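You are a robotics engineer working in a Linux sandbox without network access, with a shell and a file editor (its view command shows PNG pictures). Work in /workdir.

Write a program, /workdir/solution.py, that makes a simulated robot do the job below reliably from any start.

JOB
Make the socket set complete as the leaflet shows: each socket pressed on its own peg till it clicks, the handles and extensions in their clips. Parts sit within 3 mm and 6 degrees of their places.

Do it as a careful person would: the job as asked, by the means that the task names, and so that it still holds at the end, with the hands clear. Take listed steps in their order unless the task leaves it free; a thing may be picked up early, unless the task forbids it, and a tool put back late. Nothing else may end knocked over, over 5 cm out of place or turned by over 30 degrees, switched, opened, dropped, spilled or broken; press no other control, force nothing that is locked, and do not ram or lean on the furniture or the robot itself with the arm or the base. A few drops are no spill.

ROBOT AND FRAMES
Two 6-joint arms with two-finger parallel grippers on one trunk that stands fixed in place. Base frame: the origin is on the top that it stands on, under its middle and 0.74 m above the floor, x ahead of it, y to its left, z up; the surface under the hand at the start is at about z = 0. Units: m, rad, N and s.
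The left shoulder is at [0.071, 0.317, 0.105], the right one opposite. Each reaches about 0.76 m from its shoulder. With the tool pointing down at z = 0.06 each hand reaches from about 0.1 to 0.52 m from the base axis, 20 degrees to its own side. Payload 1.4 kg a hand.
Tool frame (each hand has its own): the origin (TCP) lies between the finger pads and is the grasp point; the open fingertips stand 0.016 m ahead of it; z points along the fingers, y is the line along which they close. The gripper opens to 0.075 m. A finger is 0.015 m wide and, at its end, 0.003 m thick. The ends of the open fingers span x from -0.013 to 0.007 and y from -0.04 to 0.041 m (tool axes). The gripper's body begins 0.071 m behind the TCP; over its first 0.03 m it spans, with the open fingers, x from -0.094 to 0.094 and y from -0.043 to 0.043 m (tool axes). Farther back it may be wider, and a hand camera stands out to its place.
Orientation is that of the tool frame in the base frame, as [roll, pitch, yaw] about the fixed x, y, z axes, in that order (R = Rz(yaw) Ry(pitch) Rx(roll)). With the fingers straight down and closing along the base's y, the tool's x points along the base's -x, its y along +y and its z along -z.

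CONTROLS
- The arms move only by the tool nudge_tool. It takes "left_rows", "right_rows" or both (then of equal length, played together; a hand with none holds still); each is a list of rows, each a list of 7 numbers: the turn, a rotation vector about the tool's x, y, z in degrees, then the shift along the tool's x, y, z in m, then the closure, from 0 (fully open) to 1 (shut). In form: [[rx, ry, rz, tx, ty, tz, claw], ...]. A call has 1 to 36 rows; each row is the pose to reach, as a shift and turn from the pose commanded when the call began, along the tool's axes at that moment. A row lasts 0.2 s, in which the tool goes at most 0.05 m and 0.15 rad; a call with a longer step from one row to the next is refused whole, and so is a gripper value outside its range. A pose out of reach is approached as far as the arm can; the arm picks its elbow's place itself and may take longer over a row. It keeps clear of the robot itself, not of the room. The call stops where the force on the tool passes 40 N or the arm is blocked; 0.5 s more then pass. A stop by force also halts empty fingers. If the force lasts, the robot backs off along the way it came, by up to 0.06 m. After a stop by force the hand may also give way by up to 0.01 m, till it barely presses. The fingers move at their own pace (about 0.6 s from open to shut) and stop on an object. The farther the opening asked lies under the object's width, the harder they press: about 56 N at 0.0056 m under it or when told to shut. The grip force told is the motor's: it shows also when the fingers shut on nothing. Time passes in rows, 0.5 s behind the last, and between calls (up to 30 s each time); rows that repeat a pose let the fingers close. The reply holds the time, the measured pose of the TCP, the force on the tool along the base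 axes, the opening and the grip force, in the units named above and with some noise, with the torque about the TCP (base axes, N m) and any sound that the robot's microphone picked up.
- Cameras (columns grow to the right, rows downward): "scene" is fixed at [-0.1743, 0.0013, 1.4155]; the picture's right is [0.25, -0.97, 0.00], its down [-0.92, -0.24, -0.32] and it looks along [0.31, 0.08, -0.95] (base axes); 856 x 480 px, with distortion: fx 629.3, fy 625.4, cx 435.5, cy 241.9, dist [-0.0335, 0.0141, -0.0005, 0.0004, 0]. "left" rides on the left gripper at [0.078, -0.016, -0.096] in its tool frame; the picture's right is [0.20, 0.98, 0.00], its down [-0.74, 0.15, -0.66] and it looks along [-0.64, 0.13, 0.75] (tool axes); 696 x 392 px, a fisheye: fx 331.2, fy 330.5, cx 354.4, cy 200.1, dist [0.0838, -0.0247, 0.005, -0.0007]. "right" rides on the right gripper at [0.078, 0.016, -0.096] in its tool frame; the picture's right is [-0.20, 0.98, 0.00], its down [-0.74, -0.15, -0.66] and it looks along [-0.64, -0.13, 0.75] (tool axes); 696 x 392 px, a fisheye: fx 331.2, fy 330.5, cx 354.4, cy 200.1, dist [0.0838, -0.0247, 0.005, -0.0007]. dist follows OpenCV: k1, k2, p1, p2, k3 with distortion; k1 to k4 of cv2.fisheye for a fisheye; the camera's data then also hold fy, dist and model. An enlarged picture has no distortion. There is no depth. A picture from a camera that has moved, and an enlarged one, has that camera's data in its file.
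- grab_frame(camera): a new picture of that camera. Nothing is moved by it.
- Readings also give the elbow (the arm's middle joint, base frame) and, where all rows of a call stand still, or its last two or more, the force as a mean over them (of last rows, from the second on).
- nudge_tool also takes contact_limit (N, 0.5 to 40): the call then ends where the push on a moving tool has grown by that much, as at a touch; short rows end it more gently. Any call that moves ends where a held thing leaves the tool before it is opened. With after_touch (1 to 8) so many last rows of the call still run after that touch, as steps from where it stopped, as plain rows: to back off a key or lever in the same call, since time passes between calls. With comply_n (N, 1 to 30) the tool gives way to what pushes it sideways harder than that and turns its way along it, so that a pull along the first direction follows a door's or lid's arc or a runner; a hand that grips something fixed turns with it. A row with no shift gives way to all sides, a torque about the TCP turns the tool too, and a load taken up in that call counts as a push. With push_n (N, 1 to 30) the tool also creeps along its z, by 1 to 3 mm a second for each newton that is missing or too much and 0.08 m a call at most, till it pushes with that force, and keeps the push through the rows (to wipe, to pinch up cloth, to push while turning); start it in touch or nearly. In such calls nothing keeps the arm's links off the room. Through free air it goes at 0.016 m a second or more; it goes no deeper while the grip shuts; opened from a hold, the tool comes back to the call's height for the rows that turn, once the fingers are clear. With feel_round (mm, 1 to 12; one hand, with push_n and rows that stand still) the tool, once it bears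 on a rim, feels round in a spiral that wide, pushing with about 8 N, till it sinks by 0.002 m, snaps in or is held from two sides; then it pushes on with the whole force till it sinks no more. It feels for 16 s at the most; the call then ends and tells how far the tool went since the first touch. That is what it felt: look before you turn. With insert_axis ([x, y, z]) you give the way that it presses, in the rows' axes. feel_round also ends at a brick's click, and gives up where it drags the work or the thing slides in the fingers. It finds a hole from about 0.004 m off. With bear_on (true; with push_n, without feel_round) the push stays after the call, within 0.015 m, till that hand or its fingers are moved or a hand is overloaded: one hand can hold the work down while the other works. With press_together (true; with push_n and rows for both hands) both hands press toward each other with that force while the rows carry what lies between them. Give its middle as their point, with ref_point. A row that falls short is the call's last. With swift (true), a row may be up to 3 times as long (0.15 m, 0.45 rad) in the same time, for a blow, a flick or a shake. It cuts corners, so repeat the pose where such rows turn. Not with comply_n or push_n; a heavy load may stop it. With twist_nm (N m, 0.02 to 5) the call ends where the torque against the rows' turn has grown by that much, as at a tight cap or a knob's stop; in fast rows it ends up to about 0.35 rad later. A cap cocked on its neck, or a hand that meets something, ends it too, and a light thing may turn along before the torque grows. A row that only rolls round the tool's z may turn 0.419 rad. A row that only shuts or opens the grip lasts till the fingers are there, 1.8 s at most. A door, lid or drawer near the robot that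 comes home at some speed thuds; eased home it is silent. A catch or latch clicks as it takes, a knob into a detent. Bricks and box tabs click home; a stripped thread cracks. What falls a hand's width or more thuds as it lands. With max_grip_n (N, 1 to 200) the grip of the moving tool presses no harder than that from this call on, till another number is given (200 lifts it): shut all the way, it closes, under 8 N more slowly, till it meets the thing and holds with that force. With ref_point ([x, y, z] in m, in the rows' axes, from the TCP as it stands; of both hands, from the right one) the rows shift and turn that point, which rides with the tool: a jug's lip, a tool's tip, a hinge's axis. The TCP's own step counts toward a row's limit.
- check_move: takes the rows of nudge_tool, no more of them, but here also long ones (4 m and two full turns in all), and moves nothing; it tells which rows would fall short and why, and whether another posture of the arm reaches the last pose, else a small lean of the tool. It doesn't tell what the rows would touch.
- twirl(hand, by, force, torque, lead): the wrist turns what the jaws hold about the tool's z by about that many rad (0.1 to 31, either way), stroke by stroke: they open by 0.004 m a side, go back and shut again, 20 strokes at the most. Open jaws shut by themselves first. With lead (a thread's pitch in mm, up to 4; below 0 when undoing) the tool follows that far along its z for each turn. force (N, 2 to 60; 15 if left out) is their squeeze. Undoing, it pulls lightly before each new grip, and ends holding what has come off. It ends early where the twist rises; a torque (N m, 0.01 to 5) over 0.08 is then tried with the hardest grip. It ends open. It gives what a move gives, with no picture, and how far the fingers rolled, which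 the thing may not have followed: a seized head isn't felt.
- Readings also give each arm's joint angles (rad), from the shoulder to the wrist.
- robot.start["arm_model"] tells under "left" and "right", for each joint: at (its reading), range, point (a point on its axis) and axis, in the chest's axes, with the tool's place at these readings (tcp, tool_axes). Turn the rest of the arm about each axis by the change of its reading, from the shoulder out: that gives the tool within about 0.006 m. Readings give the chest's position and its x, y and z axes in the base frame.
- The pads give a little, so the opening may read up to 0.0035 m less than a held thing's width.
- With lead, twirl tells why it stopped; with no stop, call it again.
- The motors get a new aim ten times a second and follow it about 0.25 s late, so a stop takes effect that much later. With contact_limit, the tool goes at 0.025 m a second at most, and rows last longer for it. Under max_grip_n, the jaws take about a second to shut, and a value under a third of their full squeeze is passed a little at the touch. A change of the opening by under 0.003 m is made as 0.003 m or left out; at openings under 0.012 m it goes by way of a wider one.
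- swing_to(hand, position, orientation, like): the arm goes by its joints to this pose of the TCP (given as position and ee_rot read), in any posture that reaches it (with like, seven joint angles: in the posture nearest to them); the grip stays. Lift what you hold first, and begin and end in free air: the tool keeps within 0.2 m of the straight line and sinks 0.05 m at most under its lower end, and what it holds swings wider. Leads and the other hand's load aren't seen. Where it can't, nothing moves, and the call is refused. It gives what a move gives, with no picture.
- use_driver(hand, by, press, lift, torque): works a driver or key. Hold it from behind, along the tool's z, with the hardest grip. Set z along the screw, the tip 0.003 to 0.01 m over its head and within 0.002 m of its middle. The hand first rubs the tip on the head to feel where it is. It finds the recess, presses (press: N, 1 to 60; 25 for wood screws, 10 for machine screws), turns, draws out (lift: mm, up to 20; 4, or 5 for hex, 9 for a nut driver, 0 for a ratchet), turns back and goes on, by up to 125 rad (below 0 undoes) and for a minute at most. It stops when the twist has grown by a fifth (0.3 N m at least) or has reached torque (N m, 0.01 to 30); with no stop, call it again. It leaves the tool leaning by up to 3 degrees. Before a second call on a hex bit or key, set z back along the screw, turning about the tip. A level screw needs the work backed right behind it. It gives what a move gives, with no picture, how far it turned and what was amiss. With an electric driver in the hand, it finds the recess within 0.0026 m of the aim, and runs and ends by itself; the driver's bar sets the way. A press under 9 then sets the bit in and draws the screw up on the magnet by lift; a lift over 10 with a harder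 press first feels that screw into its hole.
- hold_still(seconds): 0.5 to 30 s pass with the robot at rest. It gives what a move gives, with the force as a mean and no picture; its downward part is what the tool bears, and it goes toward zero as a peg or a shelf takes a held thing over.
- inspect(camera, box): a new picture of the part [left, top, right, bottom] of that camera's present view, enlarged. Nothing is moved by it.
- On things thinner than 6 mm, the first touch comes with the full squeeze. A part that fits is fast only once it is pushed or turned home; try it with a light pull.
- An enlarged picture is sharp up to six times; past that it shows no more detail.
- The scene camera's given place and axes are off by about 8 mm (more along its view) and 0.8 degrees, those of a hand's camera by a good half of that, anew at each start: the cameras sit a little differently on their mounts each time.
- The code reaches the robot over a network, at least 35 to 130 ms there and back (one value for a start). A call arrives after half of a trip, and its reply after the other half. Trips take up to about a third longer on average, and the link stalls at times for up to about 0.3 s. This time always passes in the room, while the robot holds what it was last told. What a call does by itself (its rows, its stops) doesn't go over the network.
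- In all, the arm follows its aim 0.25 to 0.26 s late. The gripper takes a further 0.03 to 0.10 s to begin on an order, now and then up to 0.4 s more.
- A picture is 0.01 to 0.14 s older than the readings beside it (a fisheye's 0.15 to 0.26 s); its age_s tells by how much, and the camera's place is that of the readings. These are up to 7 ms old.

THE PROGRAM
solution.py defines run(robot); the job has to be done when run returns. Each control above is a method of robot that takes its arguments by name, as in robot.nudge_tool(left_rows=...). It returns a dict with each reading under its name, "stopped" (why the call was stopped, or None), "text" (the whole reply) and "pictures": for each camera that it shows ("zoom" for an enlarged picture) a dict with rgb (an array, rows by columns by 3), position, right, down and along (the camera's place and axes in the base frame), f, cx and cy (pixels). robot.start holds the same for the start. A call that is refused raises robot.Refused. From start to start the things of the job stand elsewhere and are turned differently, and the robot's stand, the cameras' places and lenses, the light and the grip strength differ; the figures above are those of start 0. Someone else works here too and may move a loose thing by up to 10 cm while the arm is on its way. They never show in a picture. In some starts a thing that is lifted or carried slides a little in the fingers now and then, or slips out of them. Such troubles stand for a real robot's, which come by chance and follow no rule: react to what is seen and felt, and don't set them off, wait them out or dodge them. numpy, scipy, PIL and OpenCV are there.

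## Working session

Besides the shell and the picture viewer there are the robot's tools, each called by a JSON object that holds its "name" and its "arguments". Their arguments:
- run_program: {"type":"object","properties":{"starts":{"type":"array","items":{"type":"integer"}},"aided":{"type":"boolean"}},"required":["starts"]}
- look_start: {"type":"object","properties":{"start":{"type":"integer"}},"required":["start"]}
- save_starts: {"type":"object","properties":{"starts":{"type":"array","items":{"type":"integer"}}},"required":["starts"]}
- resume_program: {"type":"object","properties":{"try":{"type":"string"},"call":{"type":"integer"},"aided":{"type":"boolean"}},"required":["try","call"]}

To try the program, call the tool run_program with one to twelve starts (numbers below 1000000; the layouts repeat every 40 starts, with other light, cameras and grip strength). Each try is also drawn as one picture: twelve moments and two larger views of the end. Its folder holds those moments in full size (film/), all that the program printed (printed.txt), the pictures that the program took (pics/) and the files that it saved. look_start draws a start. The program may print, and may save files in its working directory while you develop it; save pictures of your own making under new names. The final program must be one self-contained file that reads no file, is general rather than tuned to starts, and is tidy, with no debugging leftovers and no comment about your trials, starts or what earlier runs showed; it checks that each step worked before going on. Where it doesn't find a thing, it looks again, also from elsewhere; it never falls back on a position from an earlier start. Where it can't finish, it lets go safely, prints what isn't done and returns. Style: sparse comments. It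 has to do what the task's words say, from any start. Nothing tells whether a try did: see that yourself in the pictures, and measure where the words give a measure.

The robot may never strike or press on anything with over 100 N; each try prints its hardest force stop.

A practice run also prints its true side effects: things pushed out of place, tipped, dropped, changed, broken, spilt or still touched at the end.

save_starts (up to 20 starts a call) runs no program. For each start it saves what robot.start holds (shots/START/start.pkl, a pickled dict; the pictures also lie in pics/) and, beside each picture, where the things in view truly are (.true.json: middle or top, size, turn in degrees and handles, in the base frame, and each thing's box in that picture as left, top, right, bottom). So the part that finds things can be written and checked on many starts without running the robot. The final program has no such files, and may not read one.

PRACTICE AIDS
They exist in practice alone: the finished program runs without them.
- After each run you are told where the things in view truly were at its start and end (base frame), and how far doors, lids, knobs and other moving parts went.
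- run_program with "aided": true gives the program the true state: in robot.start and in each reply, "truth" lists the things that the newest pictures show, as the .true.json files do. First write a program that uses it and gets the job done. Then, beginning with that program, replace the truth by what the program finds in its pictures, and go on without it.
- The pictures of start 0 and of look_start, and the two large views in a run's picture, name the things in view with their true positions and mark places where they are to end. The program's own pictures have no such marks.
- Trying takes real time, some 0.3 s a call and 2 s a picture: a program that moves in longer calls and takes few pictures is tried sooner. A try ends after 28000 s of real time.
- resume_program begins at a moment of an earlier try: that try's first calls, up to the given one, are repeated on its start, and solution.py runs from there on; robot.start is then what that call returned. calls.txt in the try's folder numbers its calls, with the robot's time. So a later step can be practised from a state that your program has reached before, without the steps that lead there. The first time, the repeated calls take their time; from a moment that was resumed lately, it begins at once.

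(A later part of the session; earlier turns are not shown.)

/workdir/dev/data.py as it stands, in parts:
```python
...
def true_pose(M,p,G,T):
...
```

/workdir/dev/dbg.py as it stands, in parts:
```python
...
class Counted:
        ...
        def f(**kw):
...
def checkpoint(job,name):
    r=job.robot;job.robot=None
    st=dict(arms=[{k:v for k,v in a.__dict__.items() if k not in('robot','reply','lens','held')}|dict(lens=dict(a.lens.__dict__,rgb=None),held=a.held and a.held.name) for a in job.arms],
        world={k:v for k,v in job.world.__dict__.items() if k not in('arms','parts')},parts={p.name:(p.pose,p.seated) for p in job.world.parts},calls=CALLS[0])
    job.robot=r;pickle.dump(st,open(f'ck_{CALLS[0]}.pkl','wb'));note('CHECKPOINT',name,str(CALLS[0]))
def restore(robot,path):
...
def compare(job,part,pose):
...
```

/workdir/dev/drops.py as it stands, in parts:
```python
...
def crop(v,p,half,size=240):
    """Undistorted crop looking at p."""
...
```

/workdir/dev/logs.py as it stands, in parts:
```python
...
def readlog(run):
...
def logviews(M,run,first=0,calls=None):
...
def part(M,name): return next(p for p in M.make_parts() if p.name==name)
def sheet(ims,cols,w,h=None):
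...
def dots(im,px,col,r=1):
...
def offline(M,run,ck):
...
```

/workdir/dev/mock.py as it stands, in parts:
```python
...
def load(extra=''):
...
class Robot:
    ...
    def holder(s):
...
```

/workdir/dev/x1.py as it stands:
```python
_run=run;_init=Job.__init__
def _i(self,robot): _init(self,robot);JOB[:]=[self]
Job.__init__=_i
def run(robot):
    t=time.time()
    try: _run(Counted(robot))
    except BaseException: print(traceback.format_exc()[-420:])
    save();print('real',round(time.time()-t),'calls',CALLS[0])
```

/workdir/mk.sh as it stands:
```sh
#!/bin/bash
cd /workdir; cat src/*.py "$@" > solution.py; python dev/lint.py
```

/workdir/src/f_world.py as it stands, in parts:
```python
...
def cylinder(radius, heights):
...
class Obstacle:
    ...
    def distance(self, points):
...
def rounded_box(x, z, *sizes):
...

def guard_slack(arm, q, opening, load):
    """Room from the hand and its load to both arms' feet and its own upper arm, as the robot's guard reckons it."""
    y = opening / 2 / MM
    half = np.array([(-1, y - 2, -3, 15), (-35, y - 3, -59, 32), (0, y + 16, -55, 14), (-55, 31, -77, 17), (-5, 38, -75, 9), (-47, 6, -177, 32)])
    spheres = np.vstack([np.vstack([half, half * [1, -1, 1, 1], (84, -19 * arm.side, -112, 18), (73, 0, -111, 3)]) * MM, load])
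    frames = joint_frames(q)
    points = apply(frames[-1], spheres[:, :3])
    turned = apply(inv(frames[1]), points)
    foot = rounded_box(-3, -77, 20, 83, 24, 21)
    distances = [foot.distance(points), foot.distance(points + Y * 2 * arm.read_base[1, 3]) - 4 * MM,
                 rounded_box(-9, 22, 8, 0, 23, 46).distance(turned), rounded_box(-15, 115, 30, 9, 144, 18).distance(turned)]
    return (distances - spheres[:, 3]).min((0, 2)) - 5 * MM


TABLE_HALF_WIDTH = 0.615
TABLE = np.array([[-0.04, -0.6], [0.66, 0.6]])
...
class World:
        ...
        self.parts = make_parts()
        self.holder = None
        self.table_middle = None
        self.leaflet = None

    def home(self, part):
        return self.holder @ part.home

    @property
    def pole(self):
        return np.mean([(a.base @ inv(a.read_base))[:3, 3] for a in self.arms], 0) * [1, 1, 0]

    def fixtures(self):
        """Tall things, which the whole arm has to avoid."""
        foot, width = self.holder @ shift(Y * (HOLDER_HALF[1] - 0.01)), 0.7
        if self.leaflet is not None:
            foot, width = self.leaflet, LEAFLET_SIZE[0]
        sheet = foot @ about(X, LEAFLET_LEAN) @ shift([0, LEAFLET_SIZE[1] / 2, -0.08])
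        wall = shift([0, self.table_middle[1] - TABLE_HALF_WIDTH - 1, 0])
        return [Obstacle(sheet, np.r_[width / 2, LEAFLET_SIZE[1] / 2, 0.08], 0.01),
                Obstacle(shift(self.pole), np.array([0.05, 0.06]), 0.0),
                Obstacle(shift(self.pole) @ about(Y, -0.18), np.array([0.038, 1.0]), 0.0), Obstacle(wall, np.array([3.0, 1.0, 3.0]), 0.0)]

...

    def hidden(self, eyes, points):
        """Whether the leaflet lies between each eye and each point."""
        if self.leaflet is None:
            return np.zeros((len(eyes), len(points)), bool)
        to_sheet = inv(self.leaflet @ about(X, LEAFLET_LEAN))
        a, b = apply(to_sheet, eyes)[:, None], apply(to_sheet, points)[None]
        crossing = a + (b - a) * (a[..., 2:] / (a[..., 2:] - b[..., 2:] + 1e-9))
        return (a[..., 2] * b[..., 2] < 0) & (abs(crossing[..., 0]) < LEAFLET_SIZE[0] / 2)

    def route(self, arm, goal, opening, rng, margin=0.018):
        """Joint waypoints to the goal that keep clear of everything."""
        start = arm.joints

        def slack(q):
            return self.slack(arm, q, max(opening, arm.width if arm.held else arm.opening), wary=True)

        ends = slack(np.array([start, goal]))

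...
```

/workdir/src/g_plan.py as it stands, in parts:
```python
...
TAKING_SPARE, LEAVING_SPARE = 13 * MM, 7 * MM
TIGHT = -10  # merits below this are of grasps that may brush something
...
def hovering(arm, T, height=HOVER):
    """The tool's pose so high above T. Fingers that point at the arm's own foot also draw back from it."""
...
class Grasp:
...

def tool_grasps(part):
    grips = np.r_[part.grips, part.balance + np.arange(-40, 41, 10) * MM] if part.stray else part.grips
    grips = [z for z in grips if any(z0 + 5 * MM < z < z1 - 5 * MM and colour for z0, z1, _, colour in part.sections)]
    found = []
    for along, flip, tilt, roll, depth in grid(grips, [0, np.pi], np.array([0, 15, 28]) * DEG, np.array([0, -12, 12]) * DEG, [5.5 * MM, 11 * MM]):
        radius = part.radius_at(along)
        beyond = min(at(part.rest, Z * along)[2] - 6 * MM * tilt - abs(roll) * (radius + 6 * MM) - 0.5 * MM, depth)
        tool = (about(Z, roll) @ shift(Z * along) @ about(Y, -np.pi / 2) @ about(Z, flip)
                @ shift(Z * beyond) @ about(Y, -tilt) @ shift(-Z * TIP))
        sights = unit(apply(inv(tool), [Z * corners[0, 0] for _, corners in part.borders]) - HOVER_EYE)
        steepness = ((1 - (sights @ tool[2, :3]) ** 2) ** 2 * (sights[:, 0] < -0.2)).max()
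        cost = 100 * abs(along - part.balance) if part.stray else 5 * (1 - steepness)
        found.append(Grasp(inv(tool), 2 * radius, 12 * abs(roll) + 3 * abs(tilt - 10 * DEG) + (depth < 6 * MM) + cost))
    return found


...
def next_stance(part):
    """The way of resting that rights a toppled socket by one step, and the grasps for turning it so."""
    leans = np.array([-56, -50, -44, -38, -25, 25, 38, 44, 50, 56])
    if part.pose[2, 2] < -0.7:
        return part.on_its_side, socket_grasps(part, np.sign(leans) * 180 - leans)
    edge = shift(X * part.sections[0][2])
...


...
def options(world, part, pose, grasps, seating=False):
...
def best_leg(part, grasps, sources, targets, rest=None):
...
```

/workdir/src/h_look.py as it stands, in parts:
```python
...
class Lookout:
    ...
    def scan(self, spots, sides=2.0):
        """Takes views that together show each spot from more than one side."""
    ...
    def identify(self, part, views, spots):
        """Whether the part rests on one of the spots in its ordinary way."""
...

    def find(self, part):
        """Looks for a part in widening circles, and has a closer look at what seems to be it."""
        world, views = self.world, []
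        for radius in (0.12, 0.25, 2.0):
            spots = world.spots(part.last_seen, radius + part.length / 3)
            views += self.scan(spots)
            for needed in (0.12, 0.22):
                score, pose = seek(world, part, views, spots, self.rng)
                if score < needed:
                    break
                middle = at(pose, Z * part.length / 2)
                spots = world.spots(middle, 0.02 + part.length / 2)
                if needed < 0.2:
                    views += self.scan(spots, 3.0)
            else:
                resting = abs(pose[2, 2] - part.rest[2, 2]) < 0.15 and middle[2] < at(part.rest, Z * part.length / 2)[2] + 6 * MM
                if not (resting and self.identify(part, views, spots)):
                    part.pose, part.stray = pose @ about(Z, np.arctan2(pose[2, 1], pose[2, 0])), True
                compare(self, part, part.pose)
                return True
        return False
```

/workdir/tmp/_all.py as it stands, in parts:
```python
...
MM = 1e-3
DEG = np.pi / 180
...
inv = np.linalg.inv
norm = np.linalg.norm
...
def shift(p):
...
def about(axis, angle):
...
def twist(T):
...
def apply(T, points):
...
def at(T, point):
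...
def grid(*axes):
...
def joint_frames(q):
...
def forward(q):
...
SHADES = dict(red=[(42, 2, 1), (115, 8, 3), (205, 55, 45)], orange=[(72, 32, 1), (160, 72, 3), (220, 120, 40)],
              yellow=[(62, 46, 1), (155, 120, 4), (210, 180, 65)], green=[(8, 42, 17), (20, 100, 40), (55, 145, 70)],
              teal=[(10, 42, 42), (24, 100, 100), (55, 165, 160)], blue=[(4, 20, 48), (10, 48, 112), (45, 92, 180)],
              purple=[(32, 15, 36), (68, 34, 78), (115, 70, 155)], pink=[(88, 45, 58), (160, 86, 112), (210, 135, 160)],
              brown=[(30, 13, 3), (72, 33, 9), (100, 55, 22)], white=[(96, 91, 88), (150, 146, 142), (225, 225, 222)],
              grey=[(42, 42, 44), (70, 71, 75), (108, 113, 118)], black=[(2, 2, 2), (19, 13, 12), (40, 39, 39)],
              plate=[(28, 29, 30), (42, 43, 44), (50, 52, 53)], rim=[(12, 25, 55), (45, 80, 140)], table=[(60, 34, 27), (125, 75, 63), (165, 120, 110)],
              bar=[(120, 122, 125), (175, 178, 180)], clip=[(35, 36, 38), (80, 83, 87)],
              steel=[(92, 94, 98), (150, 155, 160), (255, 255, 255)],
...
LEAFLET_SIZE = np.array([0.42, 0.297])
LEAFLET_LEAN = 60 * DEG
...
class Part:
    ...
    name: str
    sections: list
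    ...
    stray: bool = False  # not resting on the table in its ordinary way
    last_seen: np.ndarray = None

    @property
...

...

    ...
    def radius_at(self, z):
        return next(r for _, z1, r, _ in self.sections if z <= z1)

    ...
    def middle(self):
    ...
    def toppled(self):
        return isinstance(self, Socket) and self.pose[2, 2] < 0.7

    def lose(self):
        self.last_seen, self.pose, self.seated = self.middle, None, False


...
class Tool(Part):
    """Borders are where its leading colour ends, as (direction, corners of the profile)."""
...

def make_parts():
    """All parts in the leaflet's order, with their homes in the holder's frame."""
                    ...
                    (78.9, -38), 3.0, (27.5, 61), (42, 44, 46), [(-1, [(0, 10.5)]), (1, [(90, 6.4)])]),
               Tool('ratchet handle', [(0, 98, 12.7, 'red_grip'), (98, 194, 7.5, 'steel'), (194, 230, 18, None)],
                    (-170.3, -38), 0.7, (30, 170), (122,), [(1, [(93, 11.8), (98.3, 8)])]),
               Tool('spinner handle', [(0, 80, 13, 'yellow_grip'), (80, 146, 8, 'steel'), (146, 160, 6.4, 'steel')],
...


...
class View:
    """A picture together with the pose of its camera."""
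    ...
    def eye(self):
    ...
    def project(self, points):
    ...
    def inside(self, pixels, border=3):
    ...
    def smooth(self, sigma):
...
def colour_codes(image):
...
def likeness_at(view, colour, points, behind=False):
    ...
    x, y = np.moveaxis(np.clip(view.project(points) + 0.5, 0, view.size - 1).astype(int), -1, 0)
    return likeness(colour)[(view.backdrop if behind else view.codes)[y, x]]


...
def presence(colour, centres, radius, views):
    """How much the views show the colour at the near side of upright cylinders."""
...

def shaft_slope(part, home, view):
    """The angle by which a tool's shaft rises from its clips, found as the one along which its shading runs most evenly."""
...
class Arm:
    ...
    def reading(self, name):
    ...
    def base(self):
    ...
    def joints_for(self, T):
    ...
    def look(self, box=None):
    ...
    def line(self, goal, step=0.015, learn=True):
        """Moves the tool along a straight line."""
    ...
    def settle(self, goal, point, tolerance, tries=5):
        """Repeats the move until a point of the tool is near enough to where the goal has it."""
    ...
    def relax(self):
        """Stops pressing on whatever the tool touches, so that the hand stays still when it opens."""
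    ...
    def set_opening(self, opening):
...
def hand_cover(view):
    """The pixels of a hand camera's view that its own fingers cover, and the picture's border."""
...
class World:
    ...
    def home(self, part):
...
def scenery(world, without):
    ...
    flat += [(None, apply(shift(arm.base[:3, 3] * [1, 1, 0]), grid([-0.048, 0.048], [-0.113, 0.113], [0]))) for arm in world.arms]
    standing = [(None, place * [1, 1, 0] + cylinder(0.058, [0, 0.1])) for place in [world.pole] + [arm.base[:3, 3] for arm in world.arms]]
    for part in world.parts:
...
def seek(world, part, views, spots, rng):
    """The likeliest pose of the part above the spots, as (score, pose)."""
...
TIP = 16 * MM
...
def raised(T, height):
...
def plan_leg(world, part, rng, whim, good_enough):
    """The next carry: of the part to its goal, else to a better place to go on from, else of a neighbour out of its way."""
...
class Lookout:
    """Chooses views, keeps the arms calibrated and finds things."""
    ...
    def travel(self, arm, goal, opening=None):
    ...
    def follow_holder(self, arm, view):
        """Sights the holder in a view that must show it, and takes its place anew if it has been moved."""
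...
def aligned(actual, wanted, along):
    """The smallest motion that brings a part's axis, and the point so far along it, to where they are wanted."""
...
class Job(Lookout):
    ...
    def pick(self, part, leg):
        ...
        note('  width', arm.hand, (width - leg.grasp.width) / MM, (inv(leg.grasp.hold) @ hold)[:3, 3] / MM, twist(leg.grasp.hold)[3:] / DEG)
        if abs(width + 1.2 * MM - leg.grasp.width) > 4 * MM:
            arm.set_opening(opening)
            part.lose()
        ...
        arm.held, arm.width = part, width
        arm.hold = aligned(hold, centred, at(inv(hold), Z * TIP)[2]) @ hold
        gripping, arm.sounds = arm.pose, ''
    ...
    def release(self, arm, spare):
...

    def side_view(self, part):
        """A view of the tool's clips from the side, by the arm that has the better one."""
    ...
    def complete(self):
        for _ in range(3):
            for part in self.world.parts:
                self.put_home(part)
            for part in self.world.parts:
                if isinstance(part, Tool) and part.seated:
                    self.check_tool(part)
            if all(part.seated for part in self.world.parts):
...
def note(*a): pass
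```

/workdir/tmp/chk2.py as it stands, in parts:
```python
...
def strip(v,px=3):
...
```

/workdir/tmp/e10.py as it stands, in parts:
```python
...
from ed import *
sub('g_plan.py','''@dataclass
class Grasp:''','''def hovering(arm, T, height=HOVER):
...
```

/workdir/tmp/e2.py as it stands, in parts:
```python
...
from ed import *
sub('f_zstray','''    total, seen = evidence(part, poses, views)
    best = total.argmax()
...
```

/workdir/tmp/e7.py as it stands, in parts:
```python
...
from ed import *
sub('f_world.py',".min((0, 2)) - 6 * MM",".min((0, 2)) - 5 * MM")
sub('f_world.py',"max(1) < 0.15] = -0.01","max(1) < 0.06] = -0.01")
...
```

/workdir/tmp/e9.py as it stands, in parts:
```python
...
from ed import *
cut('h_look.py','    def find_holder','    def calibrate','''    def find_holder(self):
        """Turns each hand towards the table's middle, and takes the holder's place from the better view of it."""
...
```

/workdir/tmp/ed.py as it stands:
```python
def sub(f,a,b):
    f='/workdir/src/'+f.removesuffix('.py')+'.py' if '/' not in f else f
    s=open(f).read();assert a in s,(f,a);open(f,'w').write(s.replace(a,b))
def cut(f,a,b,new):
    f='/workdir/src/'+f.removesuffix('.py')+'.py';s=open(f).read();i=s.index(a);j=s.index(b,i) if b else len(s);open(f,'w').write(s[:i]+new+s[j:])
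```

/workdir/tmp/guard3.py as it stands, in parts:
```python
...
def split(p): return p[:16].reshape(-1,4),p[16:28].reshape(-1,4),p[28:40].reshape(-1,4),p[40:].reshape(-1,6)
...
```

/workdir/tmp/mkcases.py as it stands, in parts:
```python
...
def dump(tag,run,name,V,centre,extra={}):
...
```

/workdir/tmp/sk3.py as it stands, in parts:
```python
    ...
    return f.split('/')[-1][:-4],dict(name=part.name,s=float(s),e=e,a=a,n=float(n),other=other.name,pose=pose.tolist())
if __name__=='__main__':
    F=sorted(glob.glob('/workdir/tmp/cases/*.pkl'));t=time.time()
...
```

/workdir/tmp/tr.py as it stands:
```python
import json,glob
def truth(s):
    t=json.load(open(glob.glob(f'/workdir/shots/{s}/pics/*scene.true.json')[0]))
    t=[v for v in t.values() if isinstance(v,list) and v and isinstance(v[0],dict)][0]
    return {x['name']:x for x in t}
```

View /workdir/tmp/a.png

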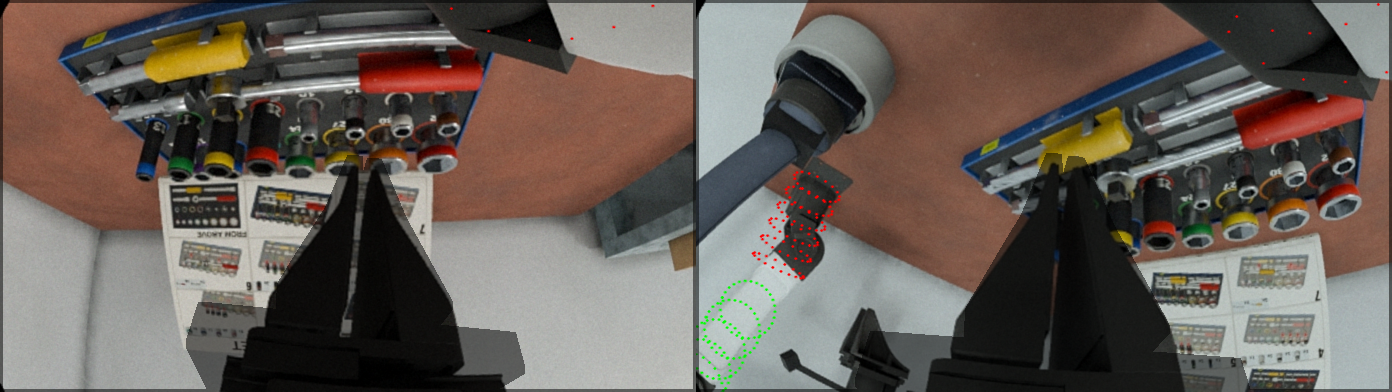

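```bash
cd /workdir && cat > tmp/e5.py <<'E'
import sys;sys.path[:0]=['/workdir/tmp']
from ed import *
cut('f_world.py','    def hidden(','    def route(','''    def hidden(self, eyes, points):
        """Whether the robot's columns or the leaflet lie between each eye and each point."""
        rays = (points - eyes[:, None])[..., :2]
        hidden = np.zeros(rays.shape[:2], bool)
        for column in self.columns:
            to_column = (column - eyes)[:, None, :2]
            share = np.clip((to_column * rays).sum(-1) / (rays * rays).sum(-1), 0, 1)
            hidden |= norm(to_column - share[..., None] * rays, axis=-1) < 0.065
        if self.leaflet is not None:
            to_sheet = inv(self.leaflet @ about(X, LEAFLET_LEAN))
            a, b = apply(to_sheet, eyes)[:, None], apply(to_sheet, points)[None]
            crossing = a + (b - a) * (a[..., 2:] / (a[..., 2:] - b[..., 2:] + 1e-9))
            hidden |= (a[..., 2] * b[..., 2] < 0) & (abs(crossing[..., 0]) < LEAFLET_SIZE[0] / 2)
        return hidden

''')
sub('f_world','''    def fixtures(self):''','''    @property
    def columns(self):
        return [self.pole] + [arm.base[:3, 3] * [1, 1, 0] for arm in self.arms]

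    def fixtures(self):''')
sub('f_zstray','''place * [1, 1, 0] + cylinder(0.058, [0, 0.1])) for place in [world.pole] + [arm.base[:3, 3] for arm in world.arms]]''','''column + cylinder(0.058, [0, 0.1])) for column in world.columns]''')
cut('f_world.py','def guard_slack(','TABLE_HALF_WIDTH =','''def guard_slack(arm, q, opening, load):
    """Room from the hand and its load to the feet and upper arms, as the robot's guard reckons it; the other arm is parked."""
    y = opening / 2 / MM
    half = np.array([(-1, y - 2, -3, 15), (-35, y - 3, -59, 32), (0, y + 16, -55, 14), (-55, 31, -77, 17), (-5, 38, -75, 9), (-47, 6, -177, 32)])
    spheres = np.vstack([np.vstack([half, half * [1, -1, 1, 1], (84, -19 * arm.side, -112, 18), (73, 0, -111, 3)]) * MM, load])
    own = apply(forward(q), spheres[:, :3])
    distances = []
    for points, joints, spare in ((own, q, 5 * MM), (own + Y * 2 * arm.read_base[1, 3], arm.parking, 15 * MM)):
        turned = apply(inv(joint_frames(joints)[1]), points)
        distances += [rounded_box(-3, -77, 20, 83, 24, 21).distance(points) - spare, rounded_box(-9, 22, 8, 0, 23, 46).distance(turned) - spare,
                      rounded_box(-15, 115, 30, 9, 144, 18).distance(turned) - spare]
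    return (distances - spheres[:, 3]).min((0, 2))


''')
cut('h_look.py','    def find(self',None,'''    def find(self, part):
        """Looks for a part in widening circles, with a closer look at what may be it, until it is plain or the table has been searched."""
        world, views, finds = self.world, [], []
        for radius in (0.12, 0.25, 2.0):
            spots = world.spots(part.last_seen, radius + part.length / 3)
            views += self.scan(spots)
            score, pose = seek(world, part, views, spots, self.rng)
            if score > 0.1:
                spots = world.spots(at(pose, Z * part.length / 2), 0.02 + part.length / 2)
                views += self.scan(spots, 3.0)
                finds.append((*seek(world, part, views, spots, self.rng), spots))
                if finds[-1][0] > 0.22:
                    break
        score, pose, spots = max(finds, key=lambda item: item[0], default=(0, None, None))
        if score < 0.12:
            return False
        height = at(pose, Z * part.length / 2)[2] - at(part.rest, Z * part.length / 2)[2]
        if not (abs(pose[2, 2] - part.rest[2, 2]) < 0.15 and height < 6 * MM and self.identify(part, views, spots)):
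            part.pose, part.stray = pose @ about(Z, np.arctan2(pose[2, 1], pose[2, 0])), True
        compare(self, part, part.pose)
        return True

''')
sub('i_job','''        if abs(width + 1.2 * MM - leg.grasp.width) > 4 * MM:
''','''        along = at(inv(hold), Z * TIP)[2]
        fitting = [leg.grasp.width] + [2 * part.radius_at(min(max(part.length - along, 0), part.length))] * part.stray
        if min(abs(width + 1.2 * MM - size) for size in fitting) > 4 * MM:
''')
sub('i_job','aligned(hold, centred, at(inv(hold), Z * TIP)[2])','aligned(hold, centred, along)')
sub('i_job','part.radius_at(min(max(part.length - along, 0), part.length))','part.radius_at(part.length - along)')
sub('b_model','''        return next(r for _, z1, r, _ in self.sections if z <= z1)''','''        return next(r for _, z1, r, _ in self.sections if min(z, self.length) <= z1)''')
E
python tmp/e5.py; ./mk.sh dev/dbg.py dev/x1.py; python tmp/gd1.py 045 | cut -c1-130 | sed 's/link.*own/own/'
```

```text
unused: ['SHOW']
045_start41 least without event [50. 18. 33.  8.]
045_start45 least without event [109.  31.  57.   5.]
045_start47 266 left 0.02 own -8 [  96. -195.   71.] None
045_start47 1104 right 0.002 own -2 [ 162. -263.   87.] None
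045_start47 1107 right 0.003 own -1 [ 158. -264.  101.] None
045_start47 least without event [ 43.  19.  51. -16.]
045_start49 least without event [81. 23. 48.  1.]
045_start53 161 left 0.01 own 4 [  70. -186.   70.] None
045_start53 169 left 0.022 own -3 [  72. -186.   49.] orange socket
045_start53 170 left 0.039 own -3 [  72. -186.   49.] orange socket
045_start53 171 left 0.027 own -3 [  72. -186.   49.] orange socket
045_start53 172 left 0.027 own -3 [  72. -186.   49.] orange socket
045_start53 least without event [17. 19.  8. -3.]
045_start57 least without event [42. 20. 26. -4.]
```

```bash
cd /workdir && grep "^16[19]\|^170" runs/045_start53/notes.txt | grep TEXT | cut -c1-420; cat > tmp/gd2.py <<'E'
from sys import path,argv;path[:0]=['/workdir/dev']
from drops import *;import os
M=load('\ndef note(*a): pass');from _all import *
run=argv[1];d='/workdir/runs/'+run;mv=pickle.load(open(d+'/moves.pkl','rb'))
for m in mv:
    if int(argv[2])<=m['call']<=int(argv[3]):
        T=m['base']@forward(m['q']);print(m['call'],m['hand'],np.round(T[:3,3]/MM),'x',np.round(T[:3,0],2),'z',np.round(T[:3,2],2),np.round(m['q'],2))
E
python tmp/gd2.py 045_start53 158 176
```

```text
161     TEXT nudge_tool left hand out of reach, approached as far as the arm can: row 3 (row 3: the arm would meet the robot's body; short by 0.01 m and 0.0 rad)
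169     TEXT nudge_tool left hand out of reach, approached as far as the arm can: row 1 (row 1: the arm would meet the robot's body; short by 0.022 m and 0.035 rad)
170     TEXT nudge_tool left hand out of reach, approached as far as the arm can: row 1 (row 1: the arm would meet the robot's body; short by 0.039 m and 0.07 rad)
158 left [412. 230.  87.] x [-0.32  0.93  0.16] z [-0.02  0.17 -0.99] [-0.36  0.51  1.37  1.34 -0.15  0.88]
159 left [  80. -166.   95.] x [-0.16  0.81 -0.56] z [ 0.04 -0.57 -0.82] [-1.52  0.37  1.57  0.6  -0.01 -0.12]
161 left [  83. -169.   79.] x [-0.16  0.81 -0.57] z [ 0.06 -0.56 -0.82] [-1.52  0.4   1.6   0.54 -0.03 -0.12]
162 left [  83. -169.   93.] x [-0.16  0.82 -0.55] z [ 0.06 -0.55 -0.83] [-1.52  0.4   1.54  0.62 -0.04 -0.12]
164 left [  87. -171.   95.] x [-0.    0.82 -0.57] z [-0.03 -0.57 -0.82] [-1.49  0.39  1.54  0.6   0.08  0.06]
166 left [  88. -172.   68.] x [-0.    0.82 -0.58] z [-0.03 -0.58 -0.82] [-1.49  0.41  1.63  0.49  0.08  0.07]
167 left [  88. -172.   57.] x [ 0.    0.82 -0.58] z [-0.03 -0.58 -0.82] [-1.49  0.42  1.66  0.45  0.08  0.07]
168 left [  88. -172.   57.] x [ 0.    0.82 -0.58] z [-0.04 -0.58 -0.81] [-1.49  0.42  1.66  0.45  0.09  0.07]
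169 left [  88. -172.   58.] x [ 0.    0.81 -0.58] z [-0.04 -0.58 -0.81] [-1.49  0.42  1.66  0.45  0.09  0.07]
170 left [  88. -172.   58.] x [ 0.    0.81 -0.58] z [-0.04 -0.58 -0.81] [-1.49  0.42  1.66  0.45  0.09  0.07]
171 left [  88. -172.   58.] x [ 0.    0.81 -0.58] z [-0.04 -0.58 -0.81] [-1.49  0.42  1.66  0.45  0.09  0.07]
172 left [  88. -172.   58.] x [ 0.    0.81 -0.58] z [-0.04 -0.58 -0.81] [-1.49  0.42  1.66  0.45  0.09  0.07]
173 left [  84. -156.   67.] x [ 0.    0.82 -0.57] z [-0.04 -0.57 -0.82] [-1.49  0.36  1.7   0.48  0.09  0.07]
174 left [  84. -147.   80.] x [-0.    0.83 -0.56] z [-0.04 -0.56 -0.83] [-1.49  0.32  1.69  0.54  0.08  0.06]
175 left [  84. -146.   93.] x [-0.    0.84 -0.55] z [-0.04 -0.55 -0.84] [-1.49  0.32  1.63  0.61  0.08  0.06]
```

```bash
cd /workdir && python - <<'E'
import sys;sys.path[:0]=['/workdir/tmp']
from ed import *
sub('f_world','arm.parking, 15 * MM)','arm.parking, 25 * MM)')
E
ls tmp/*.py | tr '\n' ' ' | sed 's#tmp/##g; s/\.py//g' | cut -c1-900; cat dev/mock.py | head -42 | cut -c1-200 | grep -n "def load" -A6
```

```text
_all armshape au1 ba c1 c2 c3 c4 c5 cal1 cal2 cal3 chk chk2 chk3 ck ck2 ck3 ck4 e e1 e10 e2 e3 e4 e5 e6 e7 e8 e9 ed fp gd1 gd2 geo grip guard guard2 guard3 guard4 hd2 he2 held held2 hold_data hold_eval hys hys2 kfit kfit2 kin leaf m1 m10 m11 m12 m2 m3 m4 m5 m6 m7 m8 m9 mkcases mkspots mont neg pp rect rh room rt s1 sagfit seat sheet sk sk2 sk3 sk4 sk5 sk6 sp1 sp2 sp3 st stats stiff t1 t2 t3 t4 t5 t6 t7 t8 t9 t_b t_chk t_f2 t_f3 t_fall t_look t_loop t_mv t_near t_plan t_scene t_spot t_stray t_why t_x tl tr tr5 tr6 ts v1 v2 v3 vw vw2 vw3 ws 
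3:def load(extra=''):
4-    ns={};src=''.join(open(f).read() for f in sorted(glob.glob('/workdir/src/*.py')))+extra
5-    open('/workdir/tmp/_all.py','w').write(src);import importlib,_all;return importlib.reload(_all)
6-import numpy as np
7-from scipy.spatial.transform import Rotation
8-class Robot:
9-    class Refused(Exception): pass
```

```bash
cd /workdir && cat tmp/t_plan.py | cut -c1-260
```

```text
import sys;sys.path[:0]=['/workdir/dev']
from data import *
M=load();from _all import *
for n in range(int(sys.argv[1]),int(sys.argv[2])):
    r=Robot(M,n);L=Lookout(r);w=L.world;w.holder=r.holder();w.table_middle=w.holder[:3,3]
    w.leaflet=w.holder@shift(Y*.16);t=time.time();s=str(n)
    for p in w.parts:
        p.pose=true_pose(M,p,np.eye(4),r.truth)
        if p.pose is None: p.pose=w.home(p);p.seated=True
    for p in w.parts:
        if p.seated: continue
        e=''
        try:
            for _ in range(5):
                leg=plan_leg(w,p,L.rng,0);e+=f'{leg.arm.hand[0]}{leg.merit:.0f}'+'*'*(leg.part is not p)
                if leg.rest is None: break
                leg.part.pose=leg.rest
        except Trouble: e+=f'XXX{np.round(p.middle[:2],2)}'
        if 'X' in e or '*' in e or leg.merit<6: s+=' '+p.name[:3]+':'+e
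        p.pose=w.home(p);p.seated=True
    print(s,round(time.time()-t),flush=True)
```

```bash
cd /workdir && cat > tmp/t_plan.py <<'E'
import sys;sys.path[:0]=['/workdir/dev']
from data import *
M=load('\ndef note(*a): pass');from _all import *
for n in range(int(sys.argv[1]),int(sys.argv[2])):
    r=Robot(M,n);L=Lookout(r);w=L.world;w.holder=r.holder();w.table_middle=w.holder[:3,3]
    w.leaflet=w.holder@shift(Y*.16);t=time.time();s=str(n);legs=0
    for p in w.parts:
        p.pose=true_pose(M,p,np.eye(4),r.truth)
        if p.pose is None: p.pose=w.home(p);p.seated=True
    for p in w.parts:
        if p.seated: continue
        e='';worst=99
        for k in range(6):
            leg=plan_leg(w,p,L.rng,0,6-2*k)
            if leg.part is None: e+=f'XXX{np.round(p.middle[:2],2)}';break
            e+=f'{leg.arm.hand[0]}{leg.merit:.0f}'+'*'*(leg.part is not p);worst=min(worst,leg.merit);legs+=1
            if leg.rest is None: break
            leg.part.pose=leg.rest
        if 'X' in e or '*' in e or worst<1: s+=' '+p.name[:3]+':'+e
        p.pose=w.home(p);p.seated=True
    print(s,f'+{legs}',end='; ',flush=True)
E
export OMP_NUM_THREADS=1 OPENBLAS_NUM_THREADS=1; (python tmp/t_plan.py 0 40 > tmp/plan.out 2>&1 &) ; sleep 8; grep -l "" runs/04*/log.pkl | wc -l; cat > tmp/rr1.py <<'E'
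"""Views of the ratchet on the table with its true roll."""
from sys import path,argv;path[:0]=['/workdir/dev']
from logs import *
import glob,os
for d in sorted(glob.glob('/workdir/runs/04[0-5]*')):
    if not os.path.exists(d+'/log.pkl'): continue
    out={}
    for v in readlog(d.split('/')[-1]):
        t=next((t for t in v['truth'] if t['name']=='ratchet handle'),None)
        if t and t['tilt']>25 and not v['held']: out.setdefault((round(t['tilt']/4)*4,round(t['centre'][2]*1e3)),[]).append(v['call'])
    if out: print(d[-11:],{k:(c[0],c[-1],len(c)) for k,c in out.items()})
E
python tmp/rr1.py
```

```text
34
041_start61 {(32, 42): (616, 709, 16)}
043_start44 {(136, 29): (178, 218, 20), (128, 13): (231, 378, 23), (128, 28): (287, 1500, 23), (92, 15): (416, 1433, 186), (96, 30): (518, 657, 6), (104, 29): (1140, 1332, 42), (104, 25): (1192, 1228, 19), (108, 23): (1346, 1382, 19)}
045_start53 {(96, 35): (851, 887, 19), (92, 15): (898, 942, 21), (96, 30): (964, 1320, 131)}
```

```bash
cd /workdir && cat > tmp/rr2.py <<'E'
"""Collects table views of the ratchet: sets of views from finds, with the true roll."""
from sys import path,argv;path[:0]=['/workdir/dev']
from drops import *;import os
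M=load('\ndef note(*a): pass');from _all import *
out=[]
for d in sorted(glob.glob('/workdir/runs/04[1-9]*')):
    if not os.path.exists(d+'/log.pkl'): continue
    run=d.split('/')[-1];start=0;jobs=[]
    for l in open(d+'/notes.txt'):
        l=re.sub(' +',' ',l.strip());c,_,t=l.partition(' ');c=int(c)
        if t.startswith('identify ratchet') and start: jobs.append((start,c,float(t.split()[-1])))
        elif t.startswith(('LEG','TROUBLE','CHECKPOINT','check','width')): start=c
    for a,b,s in jobs:
        A=logviews(M,run,calls=range(a,b+6));V=[v for v in A if v.call<=b and not v.zoom and not v.held and v.parts['ratchet handle'][0] is None];nx=[v.parts['ratchet handle'][0] for v in A if v.call>b]
        tr=next((t for v in V[::-1] for t in v.truth if t['name']=='ratchet handle'),None)
        if not nx or nx[0] is None or not tr: continue
        for v in V:
            for k in('rgb','codes','backdrop','truth'): del v.__dict__[k]
        out.append(dict(run=run,call=b,V=[v.__dict__ for v in V],pose=nx[0],tilt=tr['tilt'],score=s));print(run[1:3],run[-2:],b,s,tr['tilt'],len(V),end='; ')
pickle.dump(out,open('/workdir/tmp/rolls.pkl','wb'))
E
python tmp/rr2.py; cat > tmp/rr3.py <<'E'
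from sys import path,argv;path[:0]=['/workdir/dev']
from drops import *;import os
M=load('\ndef note(*a): pass');from _all import *
C=pickle.load(open('/workdir/tmp/rolls.pkl','rb'))
def vs(c):
    V=[]
    for d in c['V']:
        v=View.__new__(View);v.__dict__.update(d);v.rgb=cv2.imdecode(d['png'],1);v.codes=v.backdrop=np.where(hand_cover(v),-1,colour_codes(v.smooth(.6)));V.append(v)
    return V
if __name__=='__main__':
  ims=[];seen={}
  for c in C:
    k=round(c['tilt']/30);seen[k]=seen.get(k,0)+1
    if seen[k]>(2 if k==3 else 1): continue
    h=at(c['pose'],Z*.212);V=[v for v in vs(c) if v.inside(v.project(h),25)];V.sort(key=lambda v:norm(v.eye-h))
    for v in (V+V)[:7]:
        im,proj=crop(v,h,.04,200);dots(im,proj(apply(c['pose'],np.outer([.19,.212,.23],Z))),(0,255,0),1.5);cv2.putText(im,str(c['tilt']),(4,16),0,.5,(255,255,0));ims.append(im)
  sheet(ims,7,200)
E
python tmp/rr3.py
```

```text
Traceback (most recent call last):
  File "/workdir/tmp/rr2.py", line 11, in <module>
    if t.startswith('identify ratchet') and start: jobs.append((start,c,float(t.split()[-1])))
                                                                        ~~~~~^^^^^^^^^^^^^^^
ValueError: could not convert string to float: '1.4]'
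Traceback (most recent call last):
  File "/workdir/tmp/rr3.py", line 4, in <module>
    C=pickle.load(open('/workdir/tmp/rolls.pkl','rb'))
                  ~~~~^^^^^^^^^^^^^^^^^^^^^^^^^^^^^^^
FileNotFoundError: [Errno 2] No such file or directory: '/workdir/tmp/rolls.pkl'
```

View /workdir/tmp/a.png

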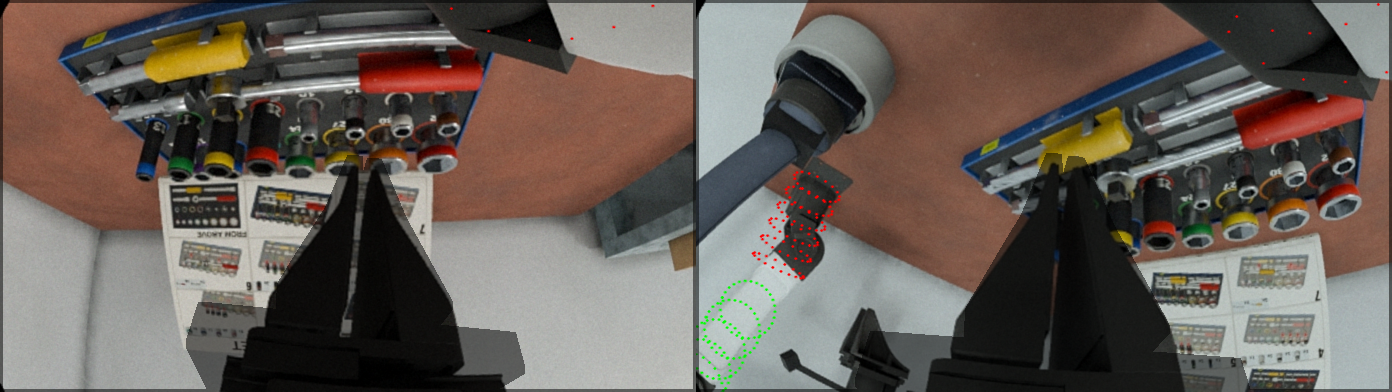

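```bash
cd /workdir && sed -i "s/float(t.split()\[-1\])/float(re.findall(r'[\\\\d.]+',t)[0])/" tmp/rr2.py && python tmp/rr2.py && python tmp/rr3.py; echo; cat tmp/plan.out
```

```text
43 44 168 7.76 1 18; 43 44 267 7.31 127 19; 43 44 1272 7.39 93 17; 43 44 1431 7.81 93 19; 43 46 907 8.08 1 18; 43 55 235 8.62 1 18; 43 55 279 8.52 1 18; 43 55 758 8.55 1 17; 43 58 421 7.53 1 17; 44 44 645 7.74 1 19; 44 50 510 8.97 1 19; 44 52 517 8.51 1 20; 44 55 554 8.32 1 19; 44 58 299 5.49 1 19; 44 58 803 7.75 1 18; 44 61 607 8.66 1 18; 45 53 940 8.17 93 20; 
0 +18; 
```

View /workdir/tmp/a.png

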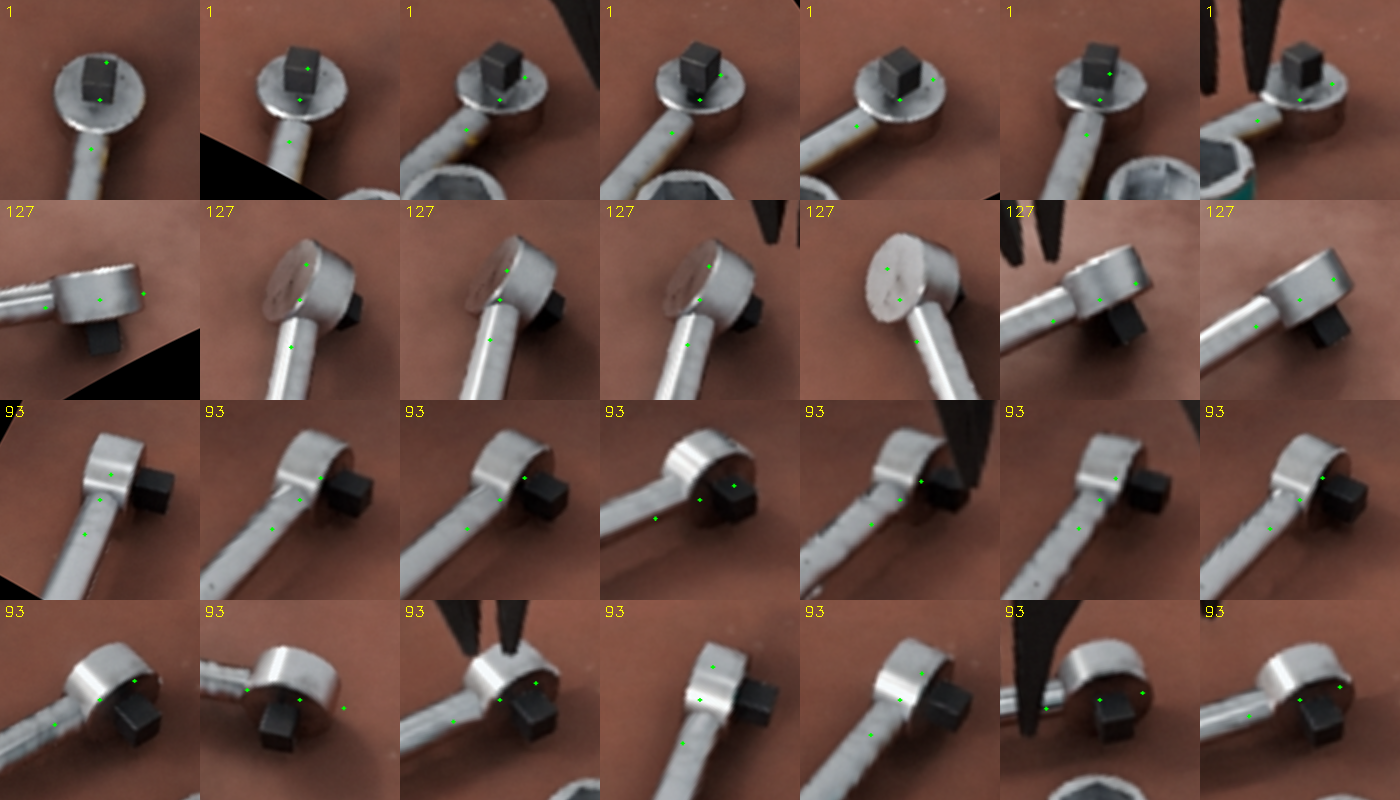

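```bash
cd /workdir && cat > tmp/rr4.py <<'E'
from sys import path;path[:0]=['/workdir/tmp']
from rr3 import *
SHADES['drive']=[(18,18,18),(70,70,70)]
rolls=np.array([0,-127,-93,93,127])*DEG
for c in C:
    V=vs(c);o=[]
    for roll in rolls:
        T=raised(c['pose']@shift(Z*.212),7*MM*(roll!=0))@about(Z,roll)
        cs=apply(T,X*.018+grid([0],*[np.arange(-4,5,2)*MM]*2))
        pts=(cs[:,None]+grid(*[[-3*MM,3*MM]]*3)).reshape(-1,3)
        o.append(presence('drive',pts,0,V).reshape(len(cs),-1).mean(1).max())
    print(c['tilt'],np.round(np.array(o)*100).astype(int),end='; ')
E
python tmp/rr4.py; echo; cat tmp/plan.out
```

```text
1 [94 26 17 14 15]; 127 [ 3  6  3 58 56]; 93 [10 10  5 71 25]; 93 [ 5 15  4 93 78]; 1 [93 20 16 16 20]; 1 [95 10 21 33 53]; 1 [92 35 29 25 40]; 1 [95 10 11 18 28]; 1 [60 13  9 24 37]; 1 [76 22  6 18 22]; 1 [95 53 40 14 14]; 1 [87 29 19 11 16]; 1 [95 17 22 35 45]; 1 [67 14 14  6 17]; 1 [75 25 21  7 30]; 1 [81 20 17 36 48]; 93 [ 6 18 10 82 62]; 
0 +18; 1 pin:XXX[ 0.45 -0.26] +16; 
```

```bash
cd /workdir && cat tmp/plan.out; echo; python - <<'E'
import sys;sys.path[:0]=['/workdir/dev']
from logs import *
import glob
M=load('\ndef note(*a): pass');from _all import *
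for d in sorted(glob.glob('/workdir/runs/04[045]*')):
    ck=min(int(f.split('_')[-1][:-4]) for f in glob.glob(d+'/ck_*'));w=pickle.load(open(f'{d}/ck_{ck}.pkl','rb'))['world']
    print(d[-2:],np.round(twist(inv(w['holder'])@w['leaflet'])[[0,1,5]]/[MM,MM,DEG]).astype(int),end=' ')
E
grep "LEG pink" runs/045_start41/notes.txt
```

```text
0 +18; 1 pin:XXX[ 0.45 -0.26] +16; 
44 [126 151  -4] 61 [-12 202  -1] 76 [-82 190   3] 86 [-10 152   0] 92 [ 22 173   3] 95 [ 57 187 -17] 44 [126 151  -4] 50 [-24 157   7] 52 [ 22 175   3] 55 [ 57 187 -17] 58 [ 20 190   1] 61 [-12 202  -1] 41 [  6 215   1] 45 [ 66 220  -4] 47 [-84 195   4] 49 [ 40 176  -6] 53 [ 48 180   0] 57 [-140  180  -11] 435 LEG pink socket right 13.1 home
```

```bash
cd /workdir && pkill -f t_plan.py; cat > tmp/t_plan.py <<'E'
import sys;sys.path[:0]=['/workdir/dev']
from logs import *
import glob
M=load('\ndef note(*a): pass');from _all import *
R={}
for d in sorted(glob.glob('/workdir/runs/0[345]*')):
    cks=sorted(int(f.split('_')[-1][:-4]) for f in glob.glob(d+'/ck_*'))
    if not cks: continue
    st=pickle.load(open(f'{d}/ck_{cks[0]}.pkl','rb'))
    if sum(p[0] is not None and not p[1] for p in st['parts'].values())>=19 and st['world'].get('leaflet') is not None: R[int(d.split('start')[1])%40]=(d.split('/')[-1],cks[0])
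print(sorted(R),flush=True)
for n in sorted(R):
    if sys.argv[1:] and str(n) not in sys.argv[1:]: continue
    L=offline(M,*R[n]);w=L.world;t=time.time();s=str(n);legs=0
    for p in w.parts:
        if p.pose is None: p.pose=w.home(p);p.seated=True
    for p in w.parts:
        if p.seated: continue
        e='';worst=99
        for k in range(6):
            leg=plan_leg(w,p,L.rng,0,6-2*k)
            if leg.part is None: e+=f'XXX{np.round(p.middle[:2],2)}';break
            e+=f'{leg.arm.hand[0]}{leg.merit:.0f}'+'*'*(leg.part is not p);worst=min(worst,leg.merit);legs+=1
            if leg.rest is None: break
            leg.part.pose=leg.rest
        if 'X' in e or '*' in e or worst<1: s+=' '+p.name[:6]+':'+e
        p.pose=w.home(p);p.seated=True
    print(s,f'+{legs-20} {time.time()-t:.0f}s',end='; ',flush=True)
E
export OMP_NUM_THREADS=1 OPENBLAS_NUM_THREADS=1; (python tmp/t_plan.py > tmp/plan.out 2>&1 &) ; sleep 100; cat tmp/plan.out
```

```text
[0, 1, 3, 4, 5, 6, 7, 9, 10, 12, 13, 15, 17, 18, 21, 27, 33, 36]
0 +3 47s; 1 +2 40s; 
```

```bash
cd /workdir && cat > tmp/e6.py <<'E'
import sys;sys.path[:0]=['/workdir/tmp']
from ed import *
sub('b_model',"clip=[(35, 36, 38), (80, 83, 87)],","clip=[(35, 36, 38), (80, 83, 87)], drive=[(18, 18, 18), (70, 70, 70)],")
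sub('b_model','''    last_seen: np.ndarray = None
''','''    roll: float = 0.0  # about its axis, which only matters for the ratchet
    last_seen: np.ndarray = None
''')
sub('b_model','''        return isinstance(self, Socket) and self.pose[2, 2] < 0.7''','''        return self.pose[2, 2] < 0.7 if isinstance(self, Socket) else self.roll != 0''')
sub('b_model','''self.last_seen, self.pose, self.seated = self.middle, None, False''','''self.last_seen, self.pose, self.seated, self.roll = self.middle, None, False, 0.0''')
sub('b_model','''def make_parts():''','''class Ratchet(Tool):
    """Its drive square stands up from the head."""
    drive, drive_width = np.array([17, 0, 212]) * MM, 12.7 * MM


def make_parts():''')
sub('b_model','''               Tool('ratchet handle', [(0, 98, 12.7, 'red_grip'), (98, 194, 7.5, 'steel'), (194, 230, 18, None)],
                    (-170.3''','''               Ratchet('ratchet handle', [(0, 98, 12.7, 'red_grip'), (98, 194, 7.5, 'steel'), (194, 230, 18, None)],
                       (-170.3''')
sub('d_parts','''def shaft_slope(''','''def drive_roll(ratchet, views):
    """Whether the ratchet lies upright or on either side, told by where its dark drive square shows."""
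    rolls = np.array([0, -100, 100]) * DEG
    poses = shift(np.outer(rolls != 0, Z * 7 * MM)) @ ratchet.pose @ about(Z, rolls)
    centres = apply(poses, ratchet.drive + grid([0], *[np.arange(-4, 5, 2) * MM] * 2))
    points = centres[:, :, None] + grid(*[[-3 * MM, 3 * MM]] * 3)
    dark = presence('drive', points.reshape(-1, 3), 0, views).reshape(points.shape[:3]).mean(2).max(1)
    return rolls[np.argmax(dark + 0.1 * (rolls == 0))]


def shaft_slope(''')
cut('g_plan.py','def tool_grasps(','        sights =','''def crosswise(along, flip, tilt, roll, beyond):
    """The hand's pose across a tool, with the fingertips so far beyond its axis."""
    return (about(Z, roll) @ shift(Z * along) @ about(Y, -np.pi / 2) @ about(Z, flip)
            @ shift(Z * beyond) @ about(Y, -tilt) @ shift(-Z * TIP))


def tool_grasps(part, rolls=(0, -12, 12)):
    grips = np.r_[part.grips, part.balance + np.arange(-40, 41, 10) * MM] if part.stray and not part.toppled else part.grips
    grips = [z for z in grips if any(z0 + 5 * MM < z < z1 - 5 * MM and colour for z0, z1, _, colour in part.sections)]
    found = []
    for along, flip, tilt, roll, depth in grid(grips, [0, np.pi], np.array([0, 15, 28]) * DEG, np.multiply(rolls, DEG), [5.5 * MM, 11 * MM]):
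        radius = part.radius_at(along)
        beyond = min(at(part.rest, Z * along)[2] - 6 * MM * tilt - abs(roll) * (radius + 6 * MM) - 0.5 * MM, depth)
        tool = crosswise(along, flip, tilt, roll, beyond)
''')
sub('g_plan','''    """The way of resting that rights a toppled socket by one step, and the grasps for turning it so."""
''','''    """The way of resting that rights a toppled part by one step, and the grasps for turning it so."""
    if isinstance(part, Ratchet):
        way = np.sign(part.roll)
        return raised(part.rest, 9 * MM) @ about(Z, -way * 78 * DEG), tool_grasps(part, way * np.array([30, 36]))
''')
sub('h_look','''            part.pose, part.stray = pose @ about(Z, np.arctan2(pose[2, 1], pose[2, 0])), True
''','''            part.pose, part.stray = pose @ about(Z, np.arctan2(pose[2, 1], pose[2, 0])), True
        elif isinstance(part, Ratchet):
            part.roll = drive_roll(part, views)
            part.stray = part.toppled
            note('  roll', part.roll / DEG)
''')
sub('i_job','''    def side_view(''','''    def square_up(self, ratchet):
        """Pinches the drive square of the ratchet in its clips, which turns it fully upright."""
        grasps = [Grasp(inv(crosswise(ratchet.drive[2], flip, tilt, 0, -13 * MM - 5 * MM * tilt)), ratchet.drive_width + 10 * MM, 8 * tilt)
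                  for flip, tilt in grid([0, np.pi], np.array([0, 15, 28]) * DEG)]
        choices = options(self.world, ratchet, ratchet.pose, grasps)
        leg = best_leg(ratchet, grasps, choices, choices)
        if leg.merit < TIGHT:
            return
        arm, opening = leg.arm, leg.grasp.width + TAKING_SPARE
        self.travel(arm, arm.joints_for(hovering(arm, leg.source)), opening)
        self.follow_holder(arm, arm.look())
        compare(self, ratchet, ratchet.pose)
        goal = ratchet.pose @ inv(leg.grasp.hold)
        arm.settle(raised(goal, 14 * MM), Z * TIP, 1.2 * MM)
        arm.line(goal, step=0.004, learn=False)
        arm.set_opening(0)
        width = arm.reading('gripper_width')
        note('  square', arm.hand, leg.merit, width / MM, twist(inv(goal) @ arm.pose) / np.repeat([MM, DEG], 3))
        arm.relax()
        self.release(arm, TAKING_SPARE)
        if abs(width + 1.2 * MM - ratchet.drive_width) > 3 * MM:
            ratchet.lose()

    def side_view(''')
sub('i_job','''            for part in self.world.parts:
                if isinstance(part, Tool) and part.seated:
''','''            for part in self.world.parts:
                if isinstance(part, Ratchet) and part.seated:
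                    self.square_up(part)
                if isinstance(part, Tool) and part.seated:
''')
E
python tmp/e6.py; ./mk.sh dev/dbg.py dev/x1.py; cat tmp/plan.out
```

```text
unused: ['SHOW']
[0, 1, 3, 4, 5, 6, 7, 9, 10, 12, 13, 15, 17, 18, 21, 27, 33, 36]
0 +3 47s; 1 +2 40s; 3 long e:r1 +1 25s; 4 +1 33s; 
```

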